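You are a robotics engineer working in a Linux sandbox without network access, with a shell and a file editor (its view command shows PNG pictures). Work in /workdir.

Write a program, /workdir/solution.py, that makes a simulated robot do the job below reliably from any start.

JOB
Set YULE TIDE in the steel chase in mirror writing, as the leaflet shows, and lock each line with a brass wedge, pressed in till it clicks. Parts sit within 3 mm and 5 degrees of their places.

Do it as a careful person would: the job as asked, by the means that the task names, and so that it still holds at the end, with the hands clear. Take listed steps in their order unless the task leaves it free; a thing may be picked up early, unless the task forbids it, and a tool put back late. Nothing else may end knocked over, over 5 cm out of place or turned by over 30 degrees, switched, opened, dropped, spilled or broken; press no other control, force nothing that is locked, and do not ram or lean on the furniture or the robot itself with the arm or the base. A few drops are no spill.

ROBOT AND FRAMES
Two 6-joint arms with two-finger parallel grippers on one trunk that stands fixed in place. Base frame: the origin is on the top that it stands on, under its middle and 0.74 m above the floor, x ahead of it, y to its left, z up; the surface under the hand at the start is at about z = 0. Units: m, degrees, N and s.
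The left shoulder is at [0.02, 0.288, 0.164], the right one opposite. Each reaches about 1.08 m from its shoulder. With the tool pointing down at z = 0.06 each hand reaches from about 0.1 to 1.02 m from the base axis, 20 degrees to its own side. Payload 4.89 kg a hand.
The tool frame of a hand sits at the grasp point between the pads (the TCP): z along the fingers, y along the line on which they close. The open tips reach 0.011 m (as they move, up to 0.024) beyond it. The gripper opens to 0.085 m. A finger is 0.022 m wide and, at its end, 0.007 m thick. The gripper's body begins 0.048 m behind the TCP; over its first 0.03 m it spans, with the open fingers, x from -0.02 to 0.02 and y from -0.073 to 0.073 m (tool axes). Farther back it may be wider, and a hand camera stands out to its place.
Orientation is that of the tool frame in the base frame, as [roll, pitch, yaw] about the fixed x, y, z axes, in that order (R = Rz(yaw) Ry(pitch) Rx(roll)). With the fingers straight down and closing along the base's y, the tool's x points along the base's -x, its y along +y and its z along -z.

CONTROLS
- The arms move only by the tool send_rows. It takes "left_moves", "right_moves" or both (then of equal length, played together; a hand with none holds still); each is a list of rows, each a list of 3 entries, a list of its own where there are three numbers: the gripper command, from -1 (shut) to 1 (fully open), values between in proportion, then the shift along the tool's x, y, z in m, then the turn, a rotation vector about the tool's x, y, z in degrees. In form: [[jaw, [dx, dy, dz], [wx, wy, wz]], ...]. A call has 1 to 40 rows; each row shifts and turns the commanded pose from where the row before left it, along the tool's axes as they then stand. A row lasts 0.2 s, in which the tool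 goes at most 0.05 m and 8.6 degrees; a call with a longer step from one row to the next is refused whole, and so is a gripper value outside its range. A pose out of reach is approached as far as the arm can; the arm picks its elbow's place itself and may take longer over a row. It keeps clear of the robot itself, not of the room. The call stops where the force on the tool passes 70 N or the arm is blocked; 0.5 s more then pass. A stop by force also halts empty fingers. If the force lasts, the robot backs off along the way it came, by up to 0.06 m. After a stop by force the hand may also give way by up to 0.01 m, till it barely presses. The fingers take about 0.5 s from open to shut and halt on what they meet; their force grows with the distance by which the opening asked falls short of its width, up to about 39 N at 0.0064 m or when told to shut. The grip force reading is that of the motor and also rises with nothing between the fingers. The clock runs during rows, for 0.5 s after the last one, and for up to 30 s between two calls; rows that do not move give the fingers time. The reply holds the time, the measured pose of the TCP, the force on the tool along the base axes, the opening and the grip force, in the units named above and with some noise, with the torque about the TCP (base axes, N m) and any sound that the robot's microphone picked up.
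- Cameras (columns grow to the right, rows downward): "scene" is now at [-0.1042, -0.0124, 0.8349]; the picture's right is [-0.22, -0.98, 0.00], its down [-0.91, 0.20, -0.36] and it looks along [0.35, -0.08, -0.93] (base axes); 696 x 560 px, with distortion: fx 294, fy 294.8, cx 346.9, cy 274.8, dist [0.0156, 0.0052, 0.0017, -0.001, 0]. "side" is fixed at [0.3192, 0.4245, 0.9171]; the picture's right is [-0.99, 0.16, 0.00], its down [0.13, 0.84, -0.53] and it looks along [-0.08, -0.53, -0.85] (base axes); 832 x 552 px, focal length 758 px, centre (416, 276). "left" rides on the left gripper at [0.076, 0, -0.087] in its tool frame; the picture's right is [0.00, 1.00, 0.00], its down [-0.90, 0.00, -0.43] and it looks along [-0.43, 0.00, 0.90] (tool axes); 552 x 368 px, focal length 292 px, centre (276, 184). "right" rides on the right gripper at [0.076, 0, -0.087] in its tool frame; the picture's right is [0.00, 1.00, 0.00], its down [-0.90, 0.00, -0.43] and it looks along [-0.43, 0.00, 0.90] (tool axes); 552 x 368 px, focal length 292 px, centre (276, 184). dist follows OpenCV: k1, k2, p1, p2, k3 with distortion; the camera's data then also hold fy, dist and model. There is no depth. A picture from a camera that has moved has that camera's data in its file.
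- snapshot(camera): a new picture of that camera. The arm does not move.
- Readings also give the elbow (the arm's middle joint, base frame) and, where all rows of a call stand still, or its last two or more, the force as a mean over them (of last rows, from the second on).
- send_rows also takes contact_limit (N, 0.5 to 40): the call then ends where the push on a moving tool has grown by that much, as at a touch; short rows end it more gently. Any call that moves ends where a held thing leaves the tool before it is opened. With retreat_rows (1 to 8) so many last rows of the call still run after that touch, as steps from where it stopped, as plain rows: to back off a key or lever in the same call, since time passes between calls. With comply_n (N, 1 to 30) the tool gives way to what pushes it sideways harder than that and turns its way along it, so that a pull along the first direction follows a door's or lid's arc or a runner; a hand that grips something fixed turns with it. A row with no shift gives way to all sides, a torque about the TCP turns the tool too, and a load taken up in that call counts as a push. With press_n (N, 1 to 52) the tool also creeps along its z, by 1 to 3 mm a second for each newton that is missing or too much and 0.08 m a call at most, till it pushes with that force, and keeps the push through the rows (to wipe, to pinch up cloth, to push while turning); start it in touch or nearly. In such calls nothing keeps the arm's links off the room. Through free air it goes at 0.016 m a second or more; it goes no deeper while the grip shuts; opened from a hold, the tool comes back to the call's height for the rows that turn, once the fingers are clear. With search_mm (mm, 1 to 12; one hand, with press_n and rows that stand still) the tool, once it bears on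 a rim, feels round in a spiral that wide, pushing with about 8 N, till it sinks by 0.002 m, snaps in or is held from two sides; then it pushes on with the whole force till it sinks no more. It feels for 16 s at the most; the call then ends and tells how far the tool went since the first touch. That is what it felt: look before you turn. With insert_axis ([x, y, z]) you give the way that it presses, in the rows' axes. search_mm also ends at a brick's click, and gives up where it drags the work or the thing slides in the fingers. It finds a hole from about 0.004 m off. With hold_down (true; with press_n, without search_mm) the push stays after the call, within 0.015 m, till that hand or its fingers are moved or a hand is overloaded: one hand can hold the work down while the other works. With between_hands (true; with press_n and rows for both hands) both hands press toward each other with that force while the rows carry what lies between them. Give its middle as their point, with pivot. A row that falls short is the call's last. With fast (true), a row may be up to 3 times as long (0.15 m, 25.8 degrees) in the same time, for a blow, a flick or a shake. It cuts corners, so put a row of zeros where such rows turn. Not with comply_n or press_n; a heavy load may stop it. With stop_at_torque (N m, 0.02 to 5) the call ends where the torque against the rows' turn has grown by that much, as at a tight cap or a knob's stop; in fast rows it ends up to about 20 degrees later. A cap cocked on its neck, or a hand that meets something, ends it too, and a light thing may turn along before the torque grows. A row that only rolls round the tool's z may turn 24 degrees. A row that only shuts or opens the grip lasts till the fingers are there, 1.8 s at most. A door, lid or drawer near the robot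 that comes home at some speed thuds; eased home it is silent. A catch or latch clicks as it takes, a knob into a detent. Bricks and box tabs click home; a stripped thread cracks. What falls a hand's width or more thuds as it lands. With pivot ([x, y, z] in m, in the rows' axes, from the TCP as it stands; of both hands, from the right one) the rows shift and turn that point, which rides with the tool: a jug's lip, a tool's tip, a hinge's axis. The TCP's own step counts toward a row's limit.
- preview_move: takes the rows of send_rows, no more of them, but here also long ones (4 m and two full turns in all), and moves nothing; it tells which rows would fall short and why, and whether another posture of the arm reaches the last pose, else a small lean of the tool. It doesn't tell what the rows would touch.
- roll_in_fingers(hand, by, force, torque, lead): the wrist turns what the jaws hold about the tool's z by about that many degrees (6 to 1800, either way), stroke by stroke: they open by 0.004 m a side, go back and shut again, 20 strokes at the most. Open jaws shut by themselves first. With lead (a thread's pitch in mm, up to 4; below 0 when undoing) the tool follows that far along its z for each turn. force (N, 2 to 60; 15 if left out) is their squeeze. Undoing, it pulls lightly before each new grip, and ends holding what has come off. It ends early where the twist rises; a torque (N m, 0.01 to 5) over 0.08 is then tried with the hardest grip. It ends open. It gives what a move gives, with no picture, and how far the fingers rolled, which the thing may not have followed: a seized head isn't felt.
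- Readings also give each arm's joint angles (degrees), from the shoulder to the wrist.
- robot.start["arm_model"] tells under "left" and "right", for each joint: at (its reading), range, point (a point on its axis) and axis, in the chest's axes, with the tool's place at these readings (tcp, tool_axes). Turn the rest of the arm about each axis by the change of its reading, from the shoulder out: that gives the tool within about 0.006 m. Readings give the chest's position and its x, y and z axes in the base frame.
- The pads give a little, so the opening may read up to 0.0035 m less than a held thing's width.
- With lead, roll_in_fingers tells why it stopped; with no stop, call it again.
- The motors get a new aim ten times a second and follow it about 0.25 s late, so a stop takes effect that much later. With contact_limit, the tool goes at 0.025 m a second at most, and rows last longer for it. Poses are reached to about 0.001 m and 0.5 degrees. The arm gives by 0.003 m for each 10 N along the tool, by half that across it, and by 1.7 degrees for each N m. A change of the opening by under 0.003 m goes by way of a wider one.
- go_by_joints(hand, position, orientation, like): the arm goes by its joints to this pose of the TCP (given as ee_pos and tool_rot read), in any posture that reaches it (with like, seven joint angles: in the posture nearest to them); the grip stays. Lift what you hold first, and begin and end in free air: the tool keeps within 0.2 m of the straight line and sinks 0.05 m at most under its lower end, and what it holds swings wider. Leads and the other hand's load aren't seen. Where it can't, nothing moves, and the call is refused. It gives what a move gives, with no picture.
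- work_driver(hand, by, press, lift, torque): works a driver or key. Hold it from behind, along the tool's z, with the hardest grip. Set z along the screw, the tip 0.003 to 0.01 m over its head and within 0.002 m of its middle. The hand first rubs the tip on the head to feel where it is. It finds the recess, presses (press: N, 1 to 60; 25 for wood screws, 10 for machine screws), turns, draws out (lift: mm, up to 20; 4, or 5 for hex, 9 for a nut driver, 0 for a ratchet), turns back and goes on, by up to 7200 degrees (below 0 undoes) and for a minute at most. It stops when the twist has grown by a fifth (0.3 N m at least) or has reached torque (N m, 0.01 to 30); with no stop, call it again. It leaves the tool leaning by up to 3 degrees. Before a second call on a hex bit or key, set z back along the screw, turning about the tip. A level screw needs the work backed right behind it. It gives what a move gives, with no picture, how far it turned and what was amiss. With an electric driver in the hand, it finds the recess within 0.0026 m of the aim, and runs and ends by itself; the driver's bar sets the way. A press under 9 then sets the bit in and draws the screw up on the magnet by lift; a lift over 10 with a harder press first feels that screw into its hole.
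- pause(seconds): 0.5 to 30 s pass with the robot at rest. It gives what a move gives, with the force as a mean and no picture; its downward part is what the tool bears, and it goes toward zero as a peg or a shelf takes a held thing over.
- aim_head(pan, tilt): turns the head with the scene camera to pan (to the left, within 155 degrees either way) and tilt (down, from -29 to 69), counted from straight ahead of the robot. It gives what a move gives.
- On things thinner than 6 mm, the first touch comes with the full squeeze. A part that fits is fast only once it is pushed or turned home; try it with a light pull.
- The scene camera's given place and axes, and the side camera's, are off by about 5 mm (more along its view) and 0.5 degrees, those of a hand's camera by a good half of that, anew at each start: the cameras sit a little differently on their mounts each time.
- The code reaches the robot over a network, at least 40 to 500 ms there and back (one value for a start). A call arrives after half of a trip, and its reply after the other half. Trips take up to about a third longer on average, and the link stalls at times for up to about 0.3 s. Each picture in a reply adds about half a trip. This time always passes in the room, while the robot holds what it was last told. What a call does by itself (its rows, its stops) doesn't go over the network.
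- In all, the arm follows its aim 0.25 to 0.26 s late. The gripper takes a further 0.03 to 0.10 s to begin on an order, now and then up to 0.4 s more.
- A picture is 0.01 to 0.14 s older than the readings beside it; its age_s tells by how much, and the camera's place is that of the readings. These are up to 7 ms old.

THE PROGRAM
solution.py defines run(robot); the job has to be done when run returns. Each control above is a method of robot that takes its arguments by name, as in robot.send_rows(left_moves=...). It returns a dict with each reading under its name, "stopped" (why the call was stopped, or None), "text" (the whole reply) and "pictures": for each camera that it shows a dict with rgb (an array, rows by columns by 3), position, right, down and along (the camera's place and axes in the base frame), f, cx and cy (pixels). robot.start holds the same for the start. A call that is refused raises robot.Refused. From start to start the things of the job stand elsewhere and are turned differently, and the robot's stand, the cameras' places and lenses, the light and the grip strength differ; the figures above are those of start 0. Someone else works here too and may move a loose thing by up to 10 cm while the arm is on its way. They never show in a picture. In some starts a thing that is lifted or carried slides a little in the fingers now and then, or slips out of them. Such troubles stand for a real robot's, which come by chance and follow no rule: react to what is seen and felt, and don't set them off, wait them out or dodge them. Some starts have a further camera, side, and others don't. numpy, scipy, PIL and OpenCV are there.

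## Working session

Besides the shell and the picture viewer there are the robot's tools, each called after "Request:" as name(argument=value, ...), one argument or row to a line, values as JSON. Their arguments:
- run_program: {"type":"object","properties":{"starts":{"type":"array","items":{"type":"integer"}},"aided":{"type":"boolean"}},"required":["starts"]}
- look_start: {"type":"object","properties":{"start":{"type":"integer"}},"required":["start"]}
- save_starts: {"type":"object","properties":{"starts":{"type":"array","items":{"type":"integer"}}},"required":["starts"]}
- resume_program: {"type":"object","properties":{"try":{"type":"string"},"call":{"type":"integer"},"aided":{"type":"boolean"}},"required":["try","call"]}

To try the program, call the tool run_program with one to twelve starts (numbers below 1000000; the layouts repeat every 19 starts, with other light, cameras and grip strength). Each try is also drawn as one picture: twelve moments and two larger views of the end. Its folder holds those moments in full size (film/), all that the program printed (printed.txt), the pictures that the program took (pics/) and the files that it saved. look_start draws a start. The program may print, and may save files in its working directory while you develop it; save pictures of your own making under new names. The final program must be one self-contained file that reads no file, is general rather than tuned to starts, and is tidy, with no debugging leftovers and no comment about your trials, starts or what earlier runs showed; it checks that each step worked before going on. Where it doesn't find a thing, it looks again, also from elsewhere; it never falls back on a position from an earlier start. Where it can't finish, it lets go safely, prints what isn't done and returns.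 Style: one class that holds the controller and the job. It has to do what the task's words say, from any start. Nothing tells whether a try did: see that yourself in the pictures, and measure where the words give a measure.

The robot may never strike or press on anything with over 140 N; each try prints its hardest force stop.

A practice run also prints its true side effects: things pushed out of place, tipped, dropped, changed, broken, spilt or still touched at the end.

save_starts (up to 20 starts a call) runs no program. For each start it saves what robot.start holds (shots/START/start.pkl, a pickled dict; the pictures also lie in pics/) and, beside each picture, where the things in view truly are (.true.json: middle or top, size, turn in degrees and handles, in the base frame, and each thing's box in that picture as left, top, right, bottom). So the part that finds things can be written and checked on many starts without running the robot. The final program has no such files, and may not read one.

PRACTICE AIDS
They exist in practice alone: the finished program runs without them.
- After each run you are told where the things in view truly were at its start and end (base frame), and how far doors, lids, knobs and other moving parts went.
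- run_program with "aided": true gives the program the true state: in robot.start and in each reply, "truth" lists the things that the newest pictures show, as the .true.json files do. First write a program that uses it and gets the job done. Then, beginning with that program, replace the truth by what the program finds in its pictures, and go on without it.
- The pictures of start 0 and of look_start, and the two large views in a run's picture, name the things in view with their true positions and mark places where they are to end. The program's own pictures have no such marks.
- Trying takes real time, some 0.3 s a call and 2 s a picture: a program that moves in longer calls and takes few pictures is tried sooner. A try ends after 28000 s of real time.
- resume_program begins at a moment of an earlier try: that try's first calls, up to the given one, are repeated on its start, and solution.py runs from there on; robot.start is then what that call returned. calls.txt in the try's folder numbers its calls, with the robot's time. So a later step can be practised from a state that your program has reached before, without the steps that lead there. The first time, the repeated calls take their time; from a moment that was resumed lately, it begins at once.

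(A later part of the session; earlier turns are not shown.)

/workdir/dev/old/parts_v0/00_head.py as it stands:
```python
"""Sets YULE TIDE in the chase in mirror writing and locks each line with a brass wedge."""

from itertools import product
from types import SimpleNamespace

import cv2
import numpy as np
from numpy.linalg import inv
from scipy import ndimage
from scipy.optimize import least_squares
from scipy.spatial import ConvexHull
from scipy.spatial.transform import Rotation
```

```bash
cd /workdir/runs/013_start14; cat trace.txt | cut -c1-220
```

```text
[3]     look from [ 0.28 -0.12  0.41] -> None
[19]     look from [ 0.56 -0.14  0.41] -> None
[19]     look from [ 0.52 -0.42  0.41] -> None
[23]     look from [ 0.65 -0.47  0.37] -> None
[23]     look from [ 0.45 -0.54  0.37] -> None
[27]     look from [ 0.42 -0.26  0.29] -> None
[27]     look from [ 0.21 -0.28  0.29] -> None
[27]     look from [ 0.17 -0.09  0.29] -> None
[44]     look from [0.65 0.47 0.37] -> [0.61 0.43 0.41]
[101] SURVEY 1 cpu 30 chase [0.3195 0.005 ] -90.13 D(274,267 t0 q0.78) V(449,-226 t0 q0.78) T(479,94 t0 q0.83) P(280,155 t0 q0.79) E(466,-88 t0 q0.78) Y(349,172 t0 q0.83) E(220,148 t0 q0.73) L(410,145 t0 q0.78) F(369,-14
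[111]   identify 2 Y t0 q0.96 sure [0.349 0.172 0.02 ] {} | true Y t0 err [-0.1  0.4 -0.5] dyaw -0.4
[111]   way Y left c0.5 SET lean0 ax1 sp14
[116]     pick_up Y q0.94 d [-0.1 -0.   0. ] [0. 0. 0.] 
[123] INSERT Y left clock 190
[127]     follow_chase chase q0.95 d [-0.6  0.3  0. ] [0.  0.  0.1] 
[127]     follow_held Y q0.79 d [-0.2 -0.4 -0.2] [0.1 0.1 0.2] | true Y t0 err [-0.1  0.7 -0.8] dyaw 0.0
[127]     follow_held Y q0.79 d [-0.1 -0.5 -0.5] [-0.   0.9  0.2] | true Y t0 err [-0.1  0.6 -1.1] dyaw 0.0
[133]      feel False [-4.9  0.4 -0. ] [-0.  -0.1 -0.1] [-0.5, -0.6, 0.3] 
[135]      feel False [0.1 0.3 0.5] [ 0. -0.  0.] [-0.4, 1.2, 0.8] 
[142]     follow_chase chase q1.01 d [-0.2  0.3  0. ] [ 0.  0. -0.] 
[209]     look from [ 0.62 -0.44  0.37] -> None
[209]     look from [ 0.42 -0.51  0.37] -> None
[234] SURVEY 2 cpu 34 chase [0.3195 0.005 ] -90.13 D(273,267 t0 q0.79) V(449,-226 t0 q0.86) E(466,-89 t0 q0.79) T(479,94 t0 q0.83) P(279,155 t0 q0.80) U(151,-204 t0 q0.75) L(410,145 t0 q0.82) F(369,-145 t0 q0.75) E(220,1
[242]   identify 2 U t0 q0.84 sure [ 0.15  -0.204  0.012] {} | true U t0 err [-1.5  0.4 -0.5] dyaw -0.3
[242]   way U right c10.3 shift lean10 ax1 sp14
[247]     pick_up U q0.78 d [-0.2 -0.1  0. ] [0.  0.  0.3] 
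[257]     follow_held U q0.83 d [-0.1 -1.3 -0.3] [ 0.2  0.2 -0.1] | true U t0 err [-0.9  1.  -0.1] dyaw -0.3
[257]     follow_held U q0.85 d [-0.3 -1.3 -0.7] [ 0.2  0.4 -0.1] | true U t0 err [-0.8  1.2 -0.6] dyaw -0.3
[261]     follow_held U q0.70 d [-0.4 -1.3 -0.1] [ 0.   0.1 -0.2] | true U t0 err [-1.2  0.5 -0.5] dyaw -0.7
[261]     follow_held U q0.72 d [-0.7 -1.4 -0.7] [ 0.   0.1 -0.1] | true U t0 err [-1.1  0.7 -1.1] dyaw -0.7
[265] LAID U [ 0.342 -0.222  0.02 ] t0 lean10
[274]   identify 2 U t0 q0.93 sure [ 0.341 -0.221  0.02 ] {} | true U t0 err [-0.8  0.7 -0.5] dyaw -0.3
[274]   way U right c0.2 SET lean0 ax1 sp14
[279]     pick_up U q0.85 d [-0.  0.  0.] [0.  0.  0.1] 
[286] INSERT U right clock 424
[290]     follow_chase chase q0.84 d [-0.2 -1.   0. ] [ 0.  0. -0.] 
[290]     follow_held U q0.70 d [-0.9 -1.7  0.1] [0.2 0.1 0. ] | true U t0 err [-1.2 -0.1 -0. ] dyaw -0.1
[290]     follow_held U q0.70 d [-1.5 -1.7 -0.6] [0.2 0.6 0. ] | true U t0 err [-1.2  0.5 -0.7] dyaw -0.0
[299]      feel False [-4.9  0.8  0.2] [ 0.2 -0.1  0. ] [0.6, -0.2, 0.7] 
[301]      feel False [0.3 0.4 0.8] [0.2 0.  0. ] [1.0, 1.2, -0.9] 
[308]     follow_chase chase q0.93 d [ 0.3 -0.9  0. ] [ 0.   0.  -0.1] 
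[308]     is_seated Y q0.85 d [ 0.6 -1.5  0. ] [0.  0.  0.3] 
[321]   identify 2 L t0 q0.94 sure [0.41  0.145 0.02 ] {} | true L t0 err [-0.3  0.4 -0.5] dyaw -0.4
[321]   way L left c0.2 SET lean0 ax1 sp14
[326]     pick_up L q0.92 d [-0.   0.2  0. ] [0.  0.  0.2] 
[333] INSERT L left clock 485
[337]     follow_chase chase q0.76 d [0.2 0.3 0. ] [ 0.  0. -0.] 
[337]     follow_held L q0.83 d [-0.2 -0.2 -0.4] [0.1 0.3 0.1] | true L t0 err [ 0.3  0.7 -0.5] dyaw 0.0
[337]     follow_held L q0.84 d [-1.  -0.1 -1.6] [0.1 0.4 0.1] | true L t0 err [ 0.4  1.5 -1.7] dyaw 0.0
[346]      feel False [-4.9  0.2  2.8] [ 0.  -0.3  0. ] [1.2, 1.5, -0.6] 
[348]      feel False [0.1 0.1 3.7] [ 0.1 -0.  -0.1] [1.2, 1.9, 0.4] 
[358]     follow_chase chase q0.89 d [ 0.8 -0.6  0. ] [ 0.  0. -0.] 
[358]     is_seated Y q0.77 d [ 1.2 -1.1  0. ] [0.  0.  0.5] 
[367]   identify 2 E t0 q0.90 sure [ 0.466 -0.088  0.02 ] {} | true E t0 err [-0.9 -0.1 -0.5] dyaw -0.3
[367]   way E right c0.4 SET lean0 ax1 sp14
[372]     pick_up E q0.91 d [-0.4  0.4  0. ] [0. 0. 0.] 
[379] INSERT E right clock 549
[383]     follow_chase chase q0.80 d [ 0.9 -1.3  0. ] [ 0.   0.  -0.2] 
[383]     follow_held E q0.69 d [-0.6 -1.5 -0.4] [ 0.1 -0.2  0. ] | true E t0 err [-1.3 -0.1 -0.6] dyaw -0.1
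[383]     follow_held E q0.71 d [-1.4 -1.5 -1.6] [ 0.1 -0.8  0.1] | true E t0 err [-1.3  0.7 -1.8] dyaw -0.0
[392]      feel False [-4.6  0.2  0.1] [ 0.  -0.1  0. ] [0.3, 0.1, 0.1] 
[394]      feel False [ 0.5 -0.   1. ] [0.1 0.3 0. ] [0.0, 1.1, -0.6] 
[401]     follow_chase chase q0.91 d [ 0.3 -1.1  0. ] [0. 0. 0.] 
[401]     is_seated Y q0.82 d [ 0.7 -1.7  0. ] [0.  0.  0.4] 
[401]     is_seated U q0.77 d [ 0.4 -1.5  0. ] [ 0.   0.  -0.3] 
[401]     is_seated E q0.80 d [ 0.2 -1.4  0. ] [ 0.   0.  -0.2] 
[410]   identify 2 wedge t5 q0.85 sure [ 0.222 -0.14   0.02 ] {} | true wedge t0 err [-0.7 -0.1  0.7] dyaw 0.3
[414]   identify 3 wedge t0 q0.91 sure [ 0.222 -0.14   0.018] {} | true wedge t0 err [-1.4 -0.4 -0.5] dyaw -0.1
[414]   way wedge right c0.5 SET lean0 ax1 sp14
[419]     pick_up wedge q0.44 d [-0.  -0.2  0. ] [ 0.   0.  -0.6] 
[426] INSERT wedge right clock 619
[430]     follow_chase chase q0.49 d [ 2.5 -0.7  0. ] [ 0.   0.  -0.1] 
[430] SETBACK the chase is not where it was
[432]     follow_held wedge q0.62 d [ 0.3 -0.2 -0.7] [-0.  -0.8  0. ] | true wedge t0 err [-0.3 -1.4 -0.7] dyaw -0.1
[432]     follow_held wedge q0.81 d [ 3.  -0.1 -4.3] [ 0.1 -2.4 -0. ] | true wedge t0 err [-0.2 -4.1 -4.4] dyaw -0.2
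[436]     follow_held wedge q0.82 d [ 0.2 -0.3 -0. ] [-0.  -0.1  0. ] | true wedge t2 err [-0.3 -3.9 -5. ] dyaw -0.0
[436]     follow_held wedge q0.80 d [ 0.8 -0.2 -1. ] [ 0.   0.5 -0. ] | true wedge t2 err [-0.2 -4.6 -5.9] dyaw -0.0
[437] SETBACK something lies on the spot
[440]     follow_held wedge q0.82 d [ 0.2 -0.1  0. ] [-0.1 -0.1  0.1] | true wedge t2 err [-0.6 -4.  -4.1] dyaw 0.1
[440]     follow_held wedge q0.83 d [ 0.8 -0.1 -0.8] [-0.1  0.7  0.1] | true wedge t2 err [-0.6 -4.6 -5. ] dyaw 0.0
[444]     follow_held wedge q0.54 d [ 0.2 -0.  -0.2] [ 0.1 -0.4 -0.2] | true wedge t3 err [ 0. -4. -5.] dyaw -0.3
[444]     follow_held wedge q0.64 d [ 0.7 -0.3  2.8] [-0.4 49.2  0.4] | true wedge t3 err [-0.2 -4.6 -2. ] dyaw 0.2
[448] LAID wedge [ 0.468 -0.078  0.018] t0 lean47
[459]   identify 2 I t90 q0.73 unsure [ 0.467 -0.068  0.016] {'wedge': 0.97} | true wedge t90 err [-1.1 -1.3 -1. ] dyaw 2.2
[463]   identify 3 wedge t90 q0.72 sure [ 0.467 -0.067  0.017] {'I': 0.9} | true wedge t90 err [-1.4 -0.2  0. ] dyaw 2.5
[467]   identify 4 wedge t90 q0.76 sure [ 0.466 -0.067  0.017] {} | true wedge t90 err [-1.6 -0.2  0. ] dyaw 2.3
[467]   way wedge right c14.6 shift lean40 ax1 sp14
[472]     pick_up wedge q0.66 d [ 0.  -0.3  0.2] [-0.  0.  0.] 
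[480]     follow_held wedge q0.59 d [-0.2  0.  -0.4] [ 0.  -0.2 -0.1] | true wedge t90 err [-0.1 -0.8 -0.1] dyaw -15.5
[480]     follow_held wedge q0.89 d [ 3.9 -0.  -4.8] [  0.  -17.8  -0.3] | true wedge t90 err [-0.  -5.2 -4.2] dyaw -0.6
[484]     follow_held wedge q0.76 d [-0.9  0.   0.3] [ 0.  -0.1  0. ] | true wedge t18 err [ 0.5  0.9 -5.3] dyaw -0.1
[484]     follow_held wedge q0.87 d [-2.1 -0.   0.6] [-0.   9.5  0.1] | true wedge t18 err [-0.1 -0.2 -5. ] dyaw -0.0
[488] LAID wedge [ 0.45  -0.114  0.018] t0 lean41
[497]   identify 2 wedge t0 q0.73 sure [ 0.449 -0.117  0.018] {} | true wedge t0 err [-0.5 -0.4 -0.5] dyaw 0.1
[497]   way wedge right c0.6 SET lean0 ax1 sp14
[502]     pick_up wedge q0.69 d [ 1.3 -0.4  0. ] [0.  0.  0.3] 
[509] INSERT wedge right clock 744
[513]     follow_chase chase q0.52 d [ 1.8 -1.2  0. ] [ 0.   0.  -0.2] 
[513]     follow_held wedge q0.59 d [ 0.4 -0.6 -0.7] [ 0.  -0.7 -0.1] | true wedge t0 err [-0.4 -1.3 -0.4] dyaw -0.4
[513]     follow_held wedge q0.77 d [ 4.  -0.2 -5.2] [ 0.2 -2.3 -0.2] | true wedge t0 err [-0.  -5.  -4.9] dyaw -0.5
[522]      feel False [-0.2 -0.7  4.6] [ 0.1 -0.   0.2] [-0.3, -0.6, 0.4] 
[523] stopped: stopped in row 3 (right hand): it sank and bears again, or is held from two sides; the commanded pose is now t
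[523] text: heard: snap
[523]      search False [ 2.8  1.2 -5.3] [ 0.7 -0.8  0.1] [0.3, -0.5, -0.2] stopped in row 3 (right hand): it sank and bears again, or is held from two sides; the com
[529]      press True [-5.4  0.4 33.4]  [-2.7, -3.8, 14.3] 
[539]     follow_chase chase q0.84 d [-2.2  1.6  0. ] [0.  0.  0.3] 
[539]     is_seated L q0.58 d [-0.3 -0.3  0. ] [ 0.   0.  -1.1] 
[636] SURVEY 3 cpu 17 chase [0.3199 0.0054] -90.00 V(449,-226 t0 q0.81) D(274,267 t0 q0.77) F(369,-145 t0 q0.83) T(474,14 t0 q0.83) P(280,155 t0 q0.73) E(220,148 t0 q0.69) I(343,291 t0 q0.62) wedge(246,-234 t0 q0.51)
[646]   identify 2 T t0 q0.93 sure [0.473 0.013 0.02 ] {} | true T t0 err [-0.7 -0.6 -0.5] dyaw -0.6
[646]   way T left c2.0 SET lean0 ax1 sp14
[651]     pick_up T q0.94 d [ 0.8 -0.5  0. ] [0.  0.  0.3] 
[656] INSERT T left clock 945
[660]     follow_chase chase q0.48 d [-0.7 -0.2  0. ] [0.  0.  0.1] 
[660] SETBACK the chase is not where it was
[662]     follow_held T q0.77 d [-0.2  0.  -0.3] [0.2 0.1 0.2] | true T t1 err [ 0.1  1.1 -0.5] dyaw 0.2
[662]     follow_held T q0.79 d [-0.9  0.1 -1.3] [ 0.2 -0.3  0.1] | true T t1 err [ 0.2  1.8 -1.5] dyaw 0.1
[666]     follow_held T q0.80 d [-0.3 -0.2 -0. ] [ 0.1 -0.   0.1] | true T t1 err [ 0.1  0.9 -1.4] dyaw 0.3
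[666]     follow_held T q0.81 d [-0.8 -0.2 -0.7] [ 0.1 -2.   0.1] | true T t1 err [ 0.3  1.3 -2.1] dyaw 0.3
[670] LAID T [ 0.468 -0.024  0.02 ] t0 lean0
[681]   identify 2 T t0 q0.89 sure [ 0.467 -0.025  0.02 ] {} | true T t0 err [-0.6 -0.5 -0.5] dyaw 0.2
[681]   way T right c0.3 SET lean0 ax1 sp14
[686]     pick_up T q0.97 d [ 0.9 -0.4  0. ] [ 0.   0.  -0.2] 
[690] INSERT T right clock 996
[694]     follow_chase chase q0.72 d [ 0.8 -0.6  0. ] [ 0.   0.  -0.2] 
[694]     follow_held T q0.78 d [ 0.4 -0.7 -0.5] [ 0.1  0.4 -0.1] | true T t0 err [-0.7 -0.4 -0.6] dyaw -0.3
[694]     follow_held T q0.84 d [ 1.4 -0.6 -1.8] [0.  1.1 0. ] | true T t0 err [-0.6 -1.4 -1.9] dyaw -0.2
[703]      feel False [-4.3  1.   9.5] [ 0.  -0.1  0.2] [-0.4, -0.8, 0.1] 
[704] stopped: stopped in row 3 (right hand): it sank and bears again, or is held from two sides; the commanded pose is now t
[704]      search False [-4.1  0.3 -0.1] [ 0.  -0.2  0.1] [0.3, -0.5, 0.2] stopped in row 3 (right hand): it sank and bears again, or is held from two sides; the com
[706]      feel False [1.  0.4 0.6] [ 0.  -0.1  0.1] [-0.8, 0.8, -0.2] 
[715]     follow_chase chase q0.77 d [ 0.1 -0.1  0. ] [ 0.   0.  -0.1] 
[715]     is_seated L q0.58 d [ 0.1 -0.5  0. ] [ 0.   0.  -0.9] 
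[748]     look from [0.67 0.51 0.37] -> None
[748]     look from [0.47 0.58 0.37] -> None
[805] SURVEY 4 cpu 24 chase [0.3199 0.0054] -90.00 V(449,-226 t0 q0.86) D(274,267 t0 q0.76) P(280,155 t0 q0.75) E(220,148 t0 q0.73) F(369,-145 t0 q0.76) I(343,291 t0 q0.60) wedge(246,-234 t0 q0.54) I(355,-303 t125 q0.48)
[817]   identify 2 I t0 q0.83 sure [0.343 0.292 0.02 ] {} | true I t0 err [-0.4  0.5 -0.5] dyaw 0.7
[817]   way I left c10.1 shift lean0 ax0 sp14
[822]     pick_up I q0.75 d [-0.5  0.4  0. ] [ 0.   0.  -0.5] 
[831]     follow_held I q0.62 d [ 0.1 -0.4  0.2] [ 0.  -0.  -0.1] | true I t1 err [ 0.2  0.6 -0.8] dyaw -0.3
[831]     follow_held I q0.63 d [ 0.1 -1.3 -0.8] [-0.6 -0.  -0.1] | true I t1 err [ 0.3  1.5 -1.7] dyaw -0.3
[835]     follow_held I q0.67 d [ 0.1 -0.3  0. ] [ 0.2 -0.1 -0.1] | true I t1 err [-0.1  1.  -1.2] dyaw -0.3
[835]     follow_held I q0.70 d [ 0.  -0.6 -0.5] [ 1.3 -0.1 -0.1] | true I t1 err [-0.1  1.3 -1.7] dyaw -0.3
[839] LAID I [0.36  0.246 0.02 ] t0 lean0
[848]   identify 2 I t0 q0.88 sure [0.359 0.247 0.02 ] {} | true I t0 err [-0.6  0.6 -0.5] dyaw 0.0
[848]   way I left c0.3 SET lean0 ax1 sp14
[853]     pick_up I q0.72 d [-0.2  0.4  0. ] [0.  0.  0.4] 
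[860] INSERT I left clock 1231
[864]     follow_chase chase q0.66 d [-0.3 -0.   0. ] [ 0.  0. -0.] 
[864]     follow_held I q0.29 d [-0.  -0.3 -0.4] [ 0.2 -0.  -0.1] | true I t0 err [-0.1 -0.2 -0.5] dyaw -0.2
[864]     follow_held I q0.65 d [-1.  -0.   3.8] [ 0.2 47.5 -0.2] | true I t0 err [0.3 0.8 3.7] dyaw -0.3
[869]      feel False [-5.3 -0.1 16.4] [ 0.1  0.  -0. ] [1.2, 0.7, 0.6] 
[869] SETBACK something is in the I's way
[872]     follow_held I q0.59 d [-0.3 -0.   0.5] [ 0.  -0.2 -0. ] | true I t48 err [0. 4. 2.] dyaw 0.0
[872]     follow_held I q0.76 d [-1.6 -0.  -0.4] [ 0.   9.8 -0. ] | true I t48 err [0.  5.3 1.1] dyaw -0.0
[876]     follow_held I q0.92 d [ 0.2  0.  -1.1] [ 0.  -0.1  0. ] | true I t32 err [-0.1  1.6  4.8] dyaw 20.1
[876]     follow_held I q0.80 d [ 0.7  0.  -0.2] [ 0.  -9.4  0.1] | true I t32 err [-0.1  0.6  4.3] dyaw 1.2
[878] SETBACK something lies on the spot
[881]     follow_held I q0.91 d [-0.   0.  -1.3] [-0.  0.  0.] | true I t32 err [0.2 1.3 5. ] dyaw -51.9
[881]     follow_held I q0.79 d [-0.5 -0.  -0.4] [ 0.1 -9.6  0.1] | true I t32 err [0.2 0.4 5.5] dyaw -0.9
[885]     follow_held I q0.91 d [-0.1 -0.  -0.9] [-0.   0.1 -0. ] | true I t33 err [0.4 1.2 5.3] dyaw 22.1
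[885]     follow_held I q0.79 d [-1. -0.  0.] [-0.  -9.5  0. ] | true I t33 err [-0.   0.4  6.2] dyaw -0.2
[887] SETBACK something lies on the spot
[890]     follow_held I q0.89 d [ 0.  -0.  -1.2] [-0. -0. -0.] | true I t33 err [0.2 0.4 5.6] dyaw 47.4
[890]     follow_held I q0.77 d [-0.5 -0.  -0.2] [-0.1 -9.6  0. ] | true I t33 err [-0.3 -0.4  6.1] dyaw -0.1
[894]     follow_held I q0.93 d [-0.1  0.  -0.9] [ 0.   0.1 -0. ] | true I t33 err [0.5 0.3 5.7] dyaw 18.5
[894]     follow_held I q0.79 d [-1.2 -0.  -0. ] [-0.  -9.6  0.1] | true I t33 err [ 0.1 -0.5  6.8] dyaw -0.1
[896] SETBACK something lies on the spot
[899]     follow_held I q0.95 d [-0. -0. -1.] [-0.1  0.  -0. ] | true I t33 err [0.6 1.1 5.7] dyaw 37.8
[899]     follow_held I q0.80 d [-0.6 -0.  -0.1] [-0.2 -9.4  0. ] | true I t33 err [0.1 0.3 6.3] dyaw -0.2
[903]     follow_held I q0.95 d [-0. -0. -1.] [-0.  0. -0.] | true I t33 err [0.2 0.5 5.3] dyaw 29.4
[903]     follow_held I q0.79 d [-0.7 -0.  -0. ] [-0.1 -9.6  0. ] | true I t33 err [-0.3 -0.3  5.9] dyaw -0.1
[905] SETBACK something lies on the spot
[908]     follow_held I q0.96 d [-0.   0.  -0.9] [ 0.  0. -0.] | true I t33 err [0.9 1.1 5.2] dyaw 26.0
[908]     follow_held I q0.80 d [-0.8 -0.  -0. ] [-0.  -9.8  0. ] | true I t33 err [0.4 0.3 5.9] dyaw -0.2
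[912]     follow_held I q0.93 d [-0.1 -0.  -0.9] [ 0.   0.1 -0. ] | true I t33 err [0.9 1.  5. ] dyaw 22.3
[912]     follow_held I q0.80 d [-1. -0.  0.] [-0.  -9.5  0. ] | true I t33 err [0.5 0.2 5.9] dyaw -0.2
```

View /workdir/runs/013_start14/film.png

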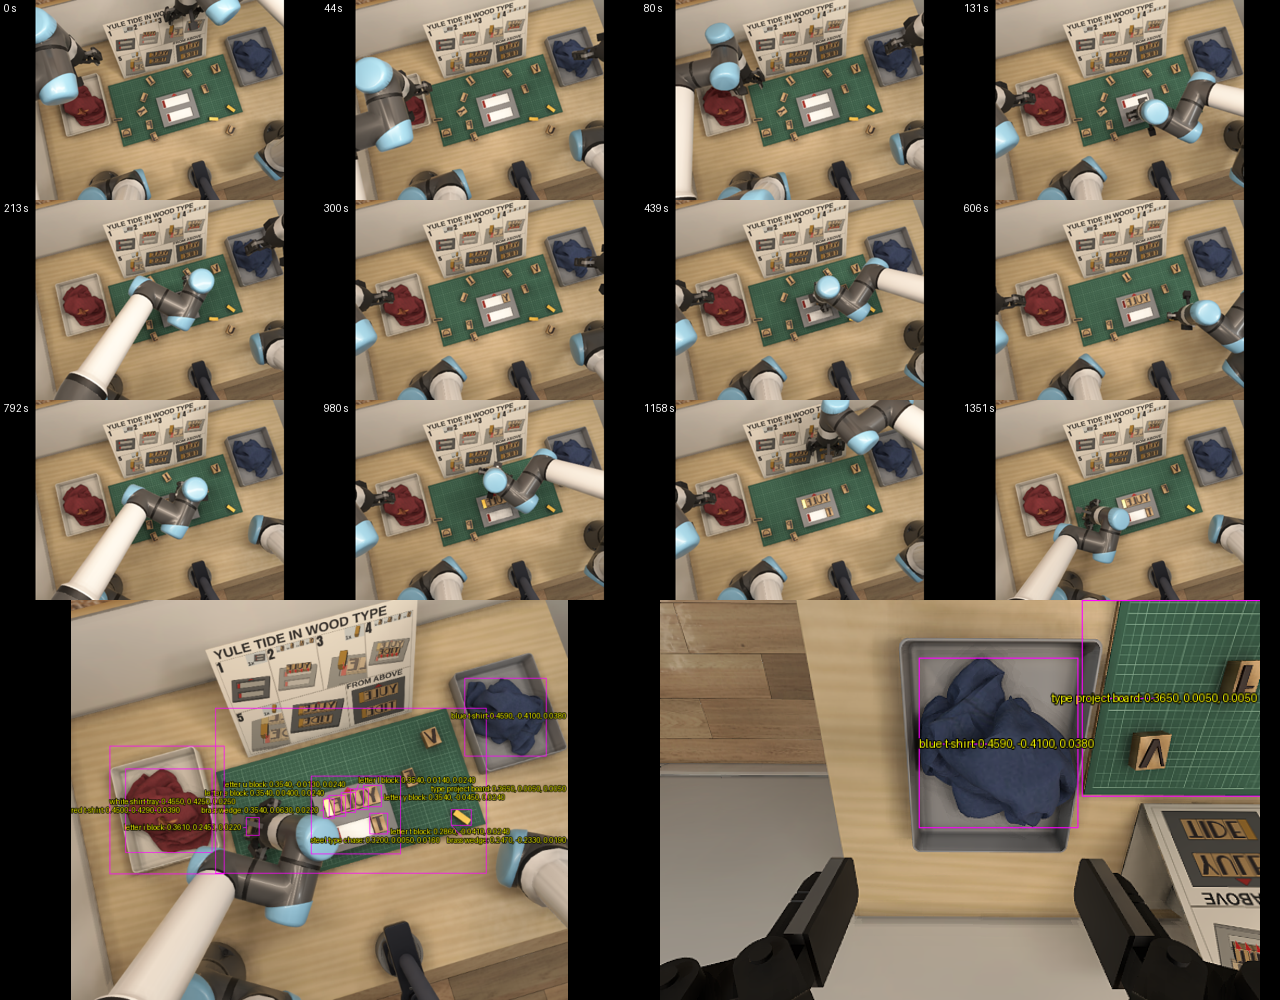

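```bash
cd /workdir/dev; wc -l parts/*.py *.py; cat parts/00_head.py parts/10_geometry.py parts/20_robot.py
```

```text
    11 parts/00_head.py
   112 parts/10_geometry.py
    78 parts/20_robot.py
   103 parts/30_shapes.py
   246 parts/40_vision.py
   150 parts/50_room.py
    62 parts/55_grasps.py
   570 parts/60_controller.py
    59 base.py
   119 collect.py
    18 data.py
   109 devrun.py
    18 e1.py
    24 geo.py
    26 kin.py
    28 lib.py
    11 logged.py
    16 m.py
    11 mont.py
  1332 sol.py
     8 summ.py
    10 t1.py
    11 t10.py
    13 t11.py
    21 t12.py
    15 t13.py
     6 t14.py
    19 t15.py
    12 t16.py
    21 t17.py
     6 t18.py
    70 t2.py
    54 t20.py
    22 t21.py
    13 t22.py
    12 t3.py
    18 t4.py
    31 t5.py
    17 t6.py
    49 t7.py
    13 t8.py
    13 t9.py
     9 v1.py
  3566 total
"""Sets YULE TIDE in the chase in mirror writing and locks each line with a brass wedge."""

import re
from itertools import islice, product
from types import SimpleNamespace

import cv2
import numpy as np
from numpy.linalg import inv, norm
from scipy.optimize import least_squares
from scipy.spatial.transform import Rotation
# ---------------------------------------------------------------- geometry

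X, Y, Z = np.eye(3)


def unit(v):
    return v / np.maximum(norm(v, axis=-1, keepdims=True), 1e-12)


def dot(a, b):
    return (a * b).sum(-1)


def grid(*axes):
    """All combinations of the values, one a row."""
    return np.stack(np.meshgrid(*axes, indexing="ij"), -1).reshape(-1, len(axes))


def shift(offset):
    """The 4 x 4 pose (or stack of poses) that moves by offset."""
    offset = np.asarray(offset, float)
    pose = np.tile(np.eye(4), offset.shape[:-1] + (1, 1))
    pose[..., :3, 3] = offset
    return pose


def turn(axis, degrees=1.0):
    """The pose (or stack of poses) that turns by the rotation vector axis * degrees."""
    vector = np.asarray(axis, float) * np.asarray(degrees, float)[..., None]
    pose = shift(np.zeros(vector.shape))
    matrices = Rotation.from_rotvec(vector.reshape(-1, 3), degrees=True).as_matrix()
    pose[..., :3, :3] = matrices.reshape(vector.shape + (3,))
    return pose


def frame(x, y, z, origin=(0, 0, 0)):
    pose = shift(origin)
    pose[:3, :3] = Rotation.from_matrix(np.column_stack([x, y, z])).as_matrix()
    return pose


def swing(a, b):
    """The shortest rotation vector, in degrees, that takes direction a to direction b."""
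    axis = np.cross(a, b)
    return unit(axis) * np.degrees(np.arctan2(norm(axis), a @ b))


def rotation_of(pose):
    return Rotation.from_matrix(pose[..., :3, :3]).as_rotvec(degrees=True)


def tilt_of(pose):
    """The angle between the pose's z axis and straight up."""
    return np.degrees(np.arccos(np.clip(pose[..., 2, 2], -1, 1)))


def difference(a, b):
    """How far two poses are apart, in m and in degrees."""
    return norm(a[..., :3, 3] - b[..., :3, 3], axis=-1), norm(rotation_of(inv(a) @ b), axis=-1)


def place(pose, points):
    """Points (n, 3) given in the pose or poses, in the frame that those are given in."""
    return points @ np.swapaxes(pose[..., :3, :3], -1, -2) + pose[..., None, :3, 3]


def place_balls(pose, balls):
    """Likewise for balls (x, y, z, radius)."""
    middles = place(pose, balls[:, :3])
    return np.concatenate([middles, 0 * middles[..., :1] + balls[:, 3:]], -1)


def pointing_down(yaw, pitch=0.0):
    """A tool whose camera faces along yaw; a negative pitch makes the camera look steeper."""
    return turn(Z, yaw) @ turn(Y, 180.0 - np.asarray(pitch, float))


def glide(start, goal, step=0.03, long_way=False):
    """Poses along the straight line from start to goal, no more than a row apart."""
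    lean = swing(start[:3, 2], goal[:3, 2])
    roll = rotation_of(inv(turn(lean) @ start) @ goal)[2]
    if long_way:
        roll -= np.copysign(360, roll)
    line = goal[:3, 3] - start[:3, 3]
    rows = max(norm(line) / step, np.hypot(norm(lean), roll) / 7, 1)
    share = np.linspace(0, 1, int(np.ceil(rows)) + 1)[1:]
    poses = turn(lean, share) @ start @ turn(Z, roll * share)
    poses[:, :3, 3] = start[:3, 3] + share[:, None] * line
    return poses


def box_distance(points, pose, half):
    """Signed distance of points from the box of this half size about pose."""
    out = np.abs((points - pose[:3, 3]) @ pose[:3, :3]) - half
    return norm(np.maximum(out, 0), axis=-1) + np.minimum(out.max(-1), 0)


def rod_balls(rods, count=6):
    """Balls (..., n, 4) that fill rods (a, b, radius)."""
    middles = [np.linspace(*np.broadcast_arrays(a, b), count, axis=-2) for a, b, _ in rods]
    return np.concatenate([np.concatenate([m, 0 * m[..., :1] + rod[2]], -1)
                           for m, rod in zip(middles, rods)], -2)


def rod_gap(balls, rods):
    """The least gap between balls (..., n, 4) and rods."""
    gaps = []
    for a, b, radius in rods:
        along, offset = np.subtract(b, a)[..., None, :], balls[..., :3] - np.array(a)[..., None, :]
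        share = np.clip(dot(offset, along) / dot(along, along), 0, 1)
        gaps.append(norm(offset - share[..., None] * along, axis=-1) - balls[..., 3] - radius)
    return np.min(gaps, axis=(0, -1))
# ---------------------------------------------------------------- the robot's own shape

SIDE = {"left": 1, "right": -1}
OTHER = {"left": "right", "right": "left"}
OPEN = 0.085
RIGHT_BASE = np.array([0.06, -0.42, 0.164])
CAMERA = frame((0, 1, 0), (-0.903, 0, -0.43), (-0.43, 0, 0.903), (0.076, 0, -0.087))
HEAD_POLE = [((0, 0, 0), (0, 0, 0.06), 0.05), ((-0.08, 0, 0.08), (0.045, 0, 0.08), 0.022),
             ((0, 0, 0.08), (-0.12, 0, 0.85), 0.015)]


def tip_reach(opening):
    """How far the fingertips stand out beyond the TCP."""
    return np.sqrt(0.0575 ** 2 - (0.037 - (OPEN - opening) / 2) ** 2) - 0.033


def finger_balls(opening):
    """Balls (x, y, z, radius) in the tool frame that fill the finger on the +y side."""
    pad = grid([-0.007, 0, 0.007], [0.004], -np.arange(0.004, 0.035, 0.006), [0.004])
    corners = grid([-0.011, 0, 0.011], [0, 0.0075], [0], [0])
    back = grid([-0.007, 0.007], [0.009], [-0.027, -0.037], [0.007])
    joints = np.vstack([grid([-0.012, 0, 0.012], [0.006], [-0.047], [0.008]),
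                        grid([-0.005, 0.005], [0.022], [-0.05], [0.01])])
    return np.vstack([pad, corners, back, joints]) + [0, opening / 2, tip_reach(opening), 0]


def hand_balls(opening):
    """Balls in the tool frame that fill the fingers, the gripper's body and its camera."""
    links = np.vstack([grid([-0.007, 0.007], [0.01, 0.03], [-0.06], [0.013]),
                       grid([0], [0.047 + opening / 8], [-0.055, -0.07, -0.088], [0.015]),
                       grid([-0.02, 0.02], [0.02], [-0.1], [0.02])])
    half = np.vstack([finger_balls(opening), links])
    middle = [(0, 0, -0.13, 0.042), (0, 0, -0.17, 0.042), (0, 0, -0.21, 0.045),
              (0.055, 0, -0.11, 0.02), (0.085, 0, -0.105, 0.026)]
    return np.vstack([half, half * [1, -1, 1, 1], middle])


def arm_shape(hand, tools):
    """The arm's links as rods (a, b, radius) at these tool poses, the last joint's angle,
    and how well the arm's usual posture reaches them (below 0: it doesn't)."""
    mirror = np.array([1, -SIDE[hand], 1])
    x, z, tcp = (tools[..., :3, column] * mirror for column in (0, 2, 3))
    base = RIGHT_BASE + 0 * tcp
    wrist = tcp - 0.242 * z
    to_wrist = wrist - base
    radius = np.hypot(to_wrist[..., 0], to_wrist[..., 1])
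    pan = np.arctan2(to_wrist[..., 1], to_wrist[..., 0]) - np.arcsin(np.minimum(0.134 / radius, 1))
    ahead = np.stack([np.cos(pan), np.sin(pan), 0 * pan], -1)
    across = np.cross(Z, ahead)
    neck = unit(np.cross(z, across))
    end = to_wrist - 0.1 * neck - 0.134 * across
    bend = (dot(end, end) - 0.425 ** 2 - 0.392 ** 2) / (2 * 0.425 * 0.392)
    angle = np.arccos(np.clip(bend, -1, 1))
    lift = (np.arctan2(dot(end, ahead), end[..., 2])
            - np.arctan2(0.392 * np.sin(angle), 0.425 + 0.392 * np.cos(angle)))[..., None]
    elbow = base + 0.425 * (np.sin(lift) * ahead + np.cos(lift) * Z)
    roll = np.degrees(np.arctan2(dot(np.cross(neck, -x), z), -dot(x, neck)))
    rods = {"base": (base * [1, 1, 0], base, 0.065),
            "shoulder": (base, base + 0.158 * across, 0.06),
            "upper arm": (base + 0.138 * across, elbow + 0.138 * across, 0.05),
            "elbow": (elbow + 0.138 * across, elbow, 0.058),
            "forearm": (elbow, base + end, 0.04),
            "wrist": (base + end - 0.015 * across, wrist - 0.1 * neck, 0.042),
            "neck": (wrist - 0.1 * neck, wrist, 0.042),
            "hand": (wrist - 0.02 * z, tcp, 0.045)}
    slack = np.min([radius - 0.16, bend + 0.925, (0.93 - bend) / 5, (168 - np.abs(roll)) / 500,
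                    (0.9 - np.abs(dot(z, across))) / 5], axis=0)
    return {name: (a * mirror, b * mirror, r) for name, (a, b, r) in rods.items()}, roll, slack


def robot_balls(tools, openings, eye):
    """Balls that fill all of the robot that the camera of one hand may see."""
    balls = [rod_balls(HEAD_POLE, 30)]
    for hand, tool in tools.items():
        *rods, _ = arm_shape(hand, tool)[0].values()
        balls += [rod_balls(rods, 12),
                  place_balls(tool, hand_balls(openings[hand])[:-5 if hand == eye else None])]
    return np.vstack(balls)
```

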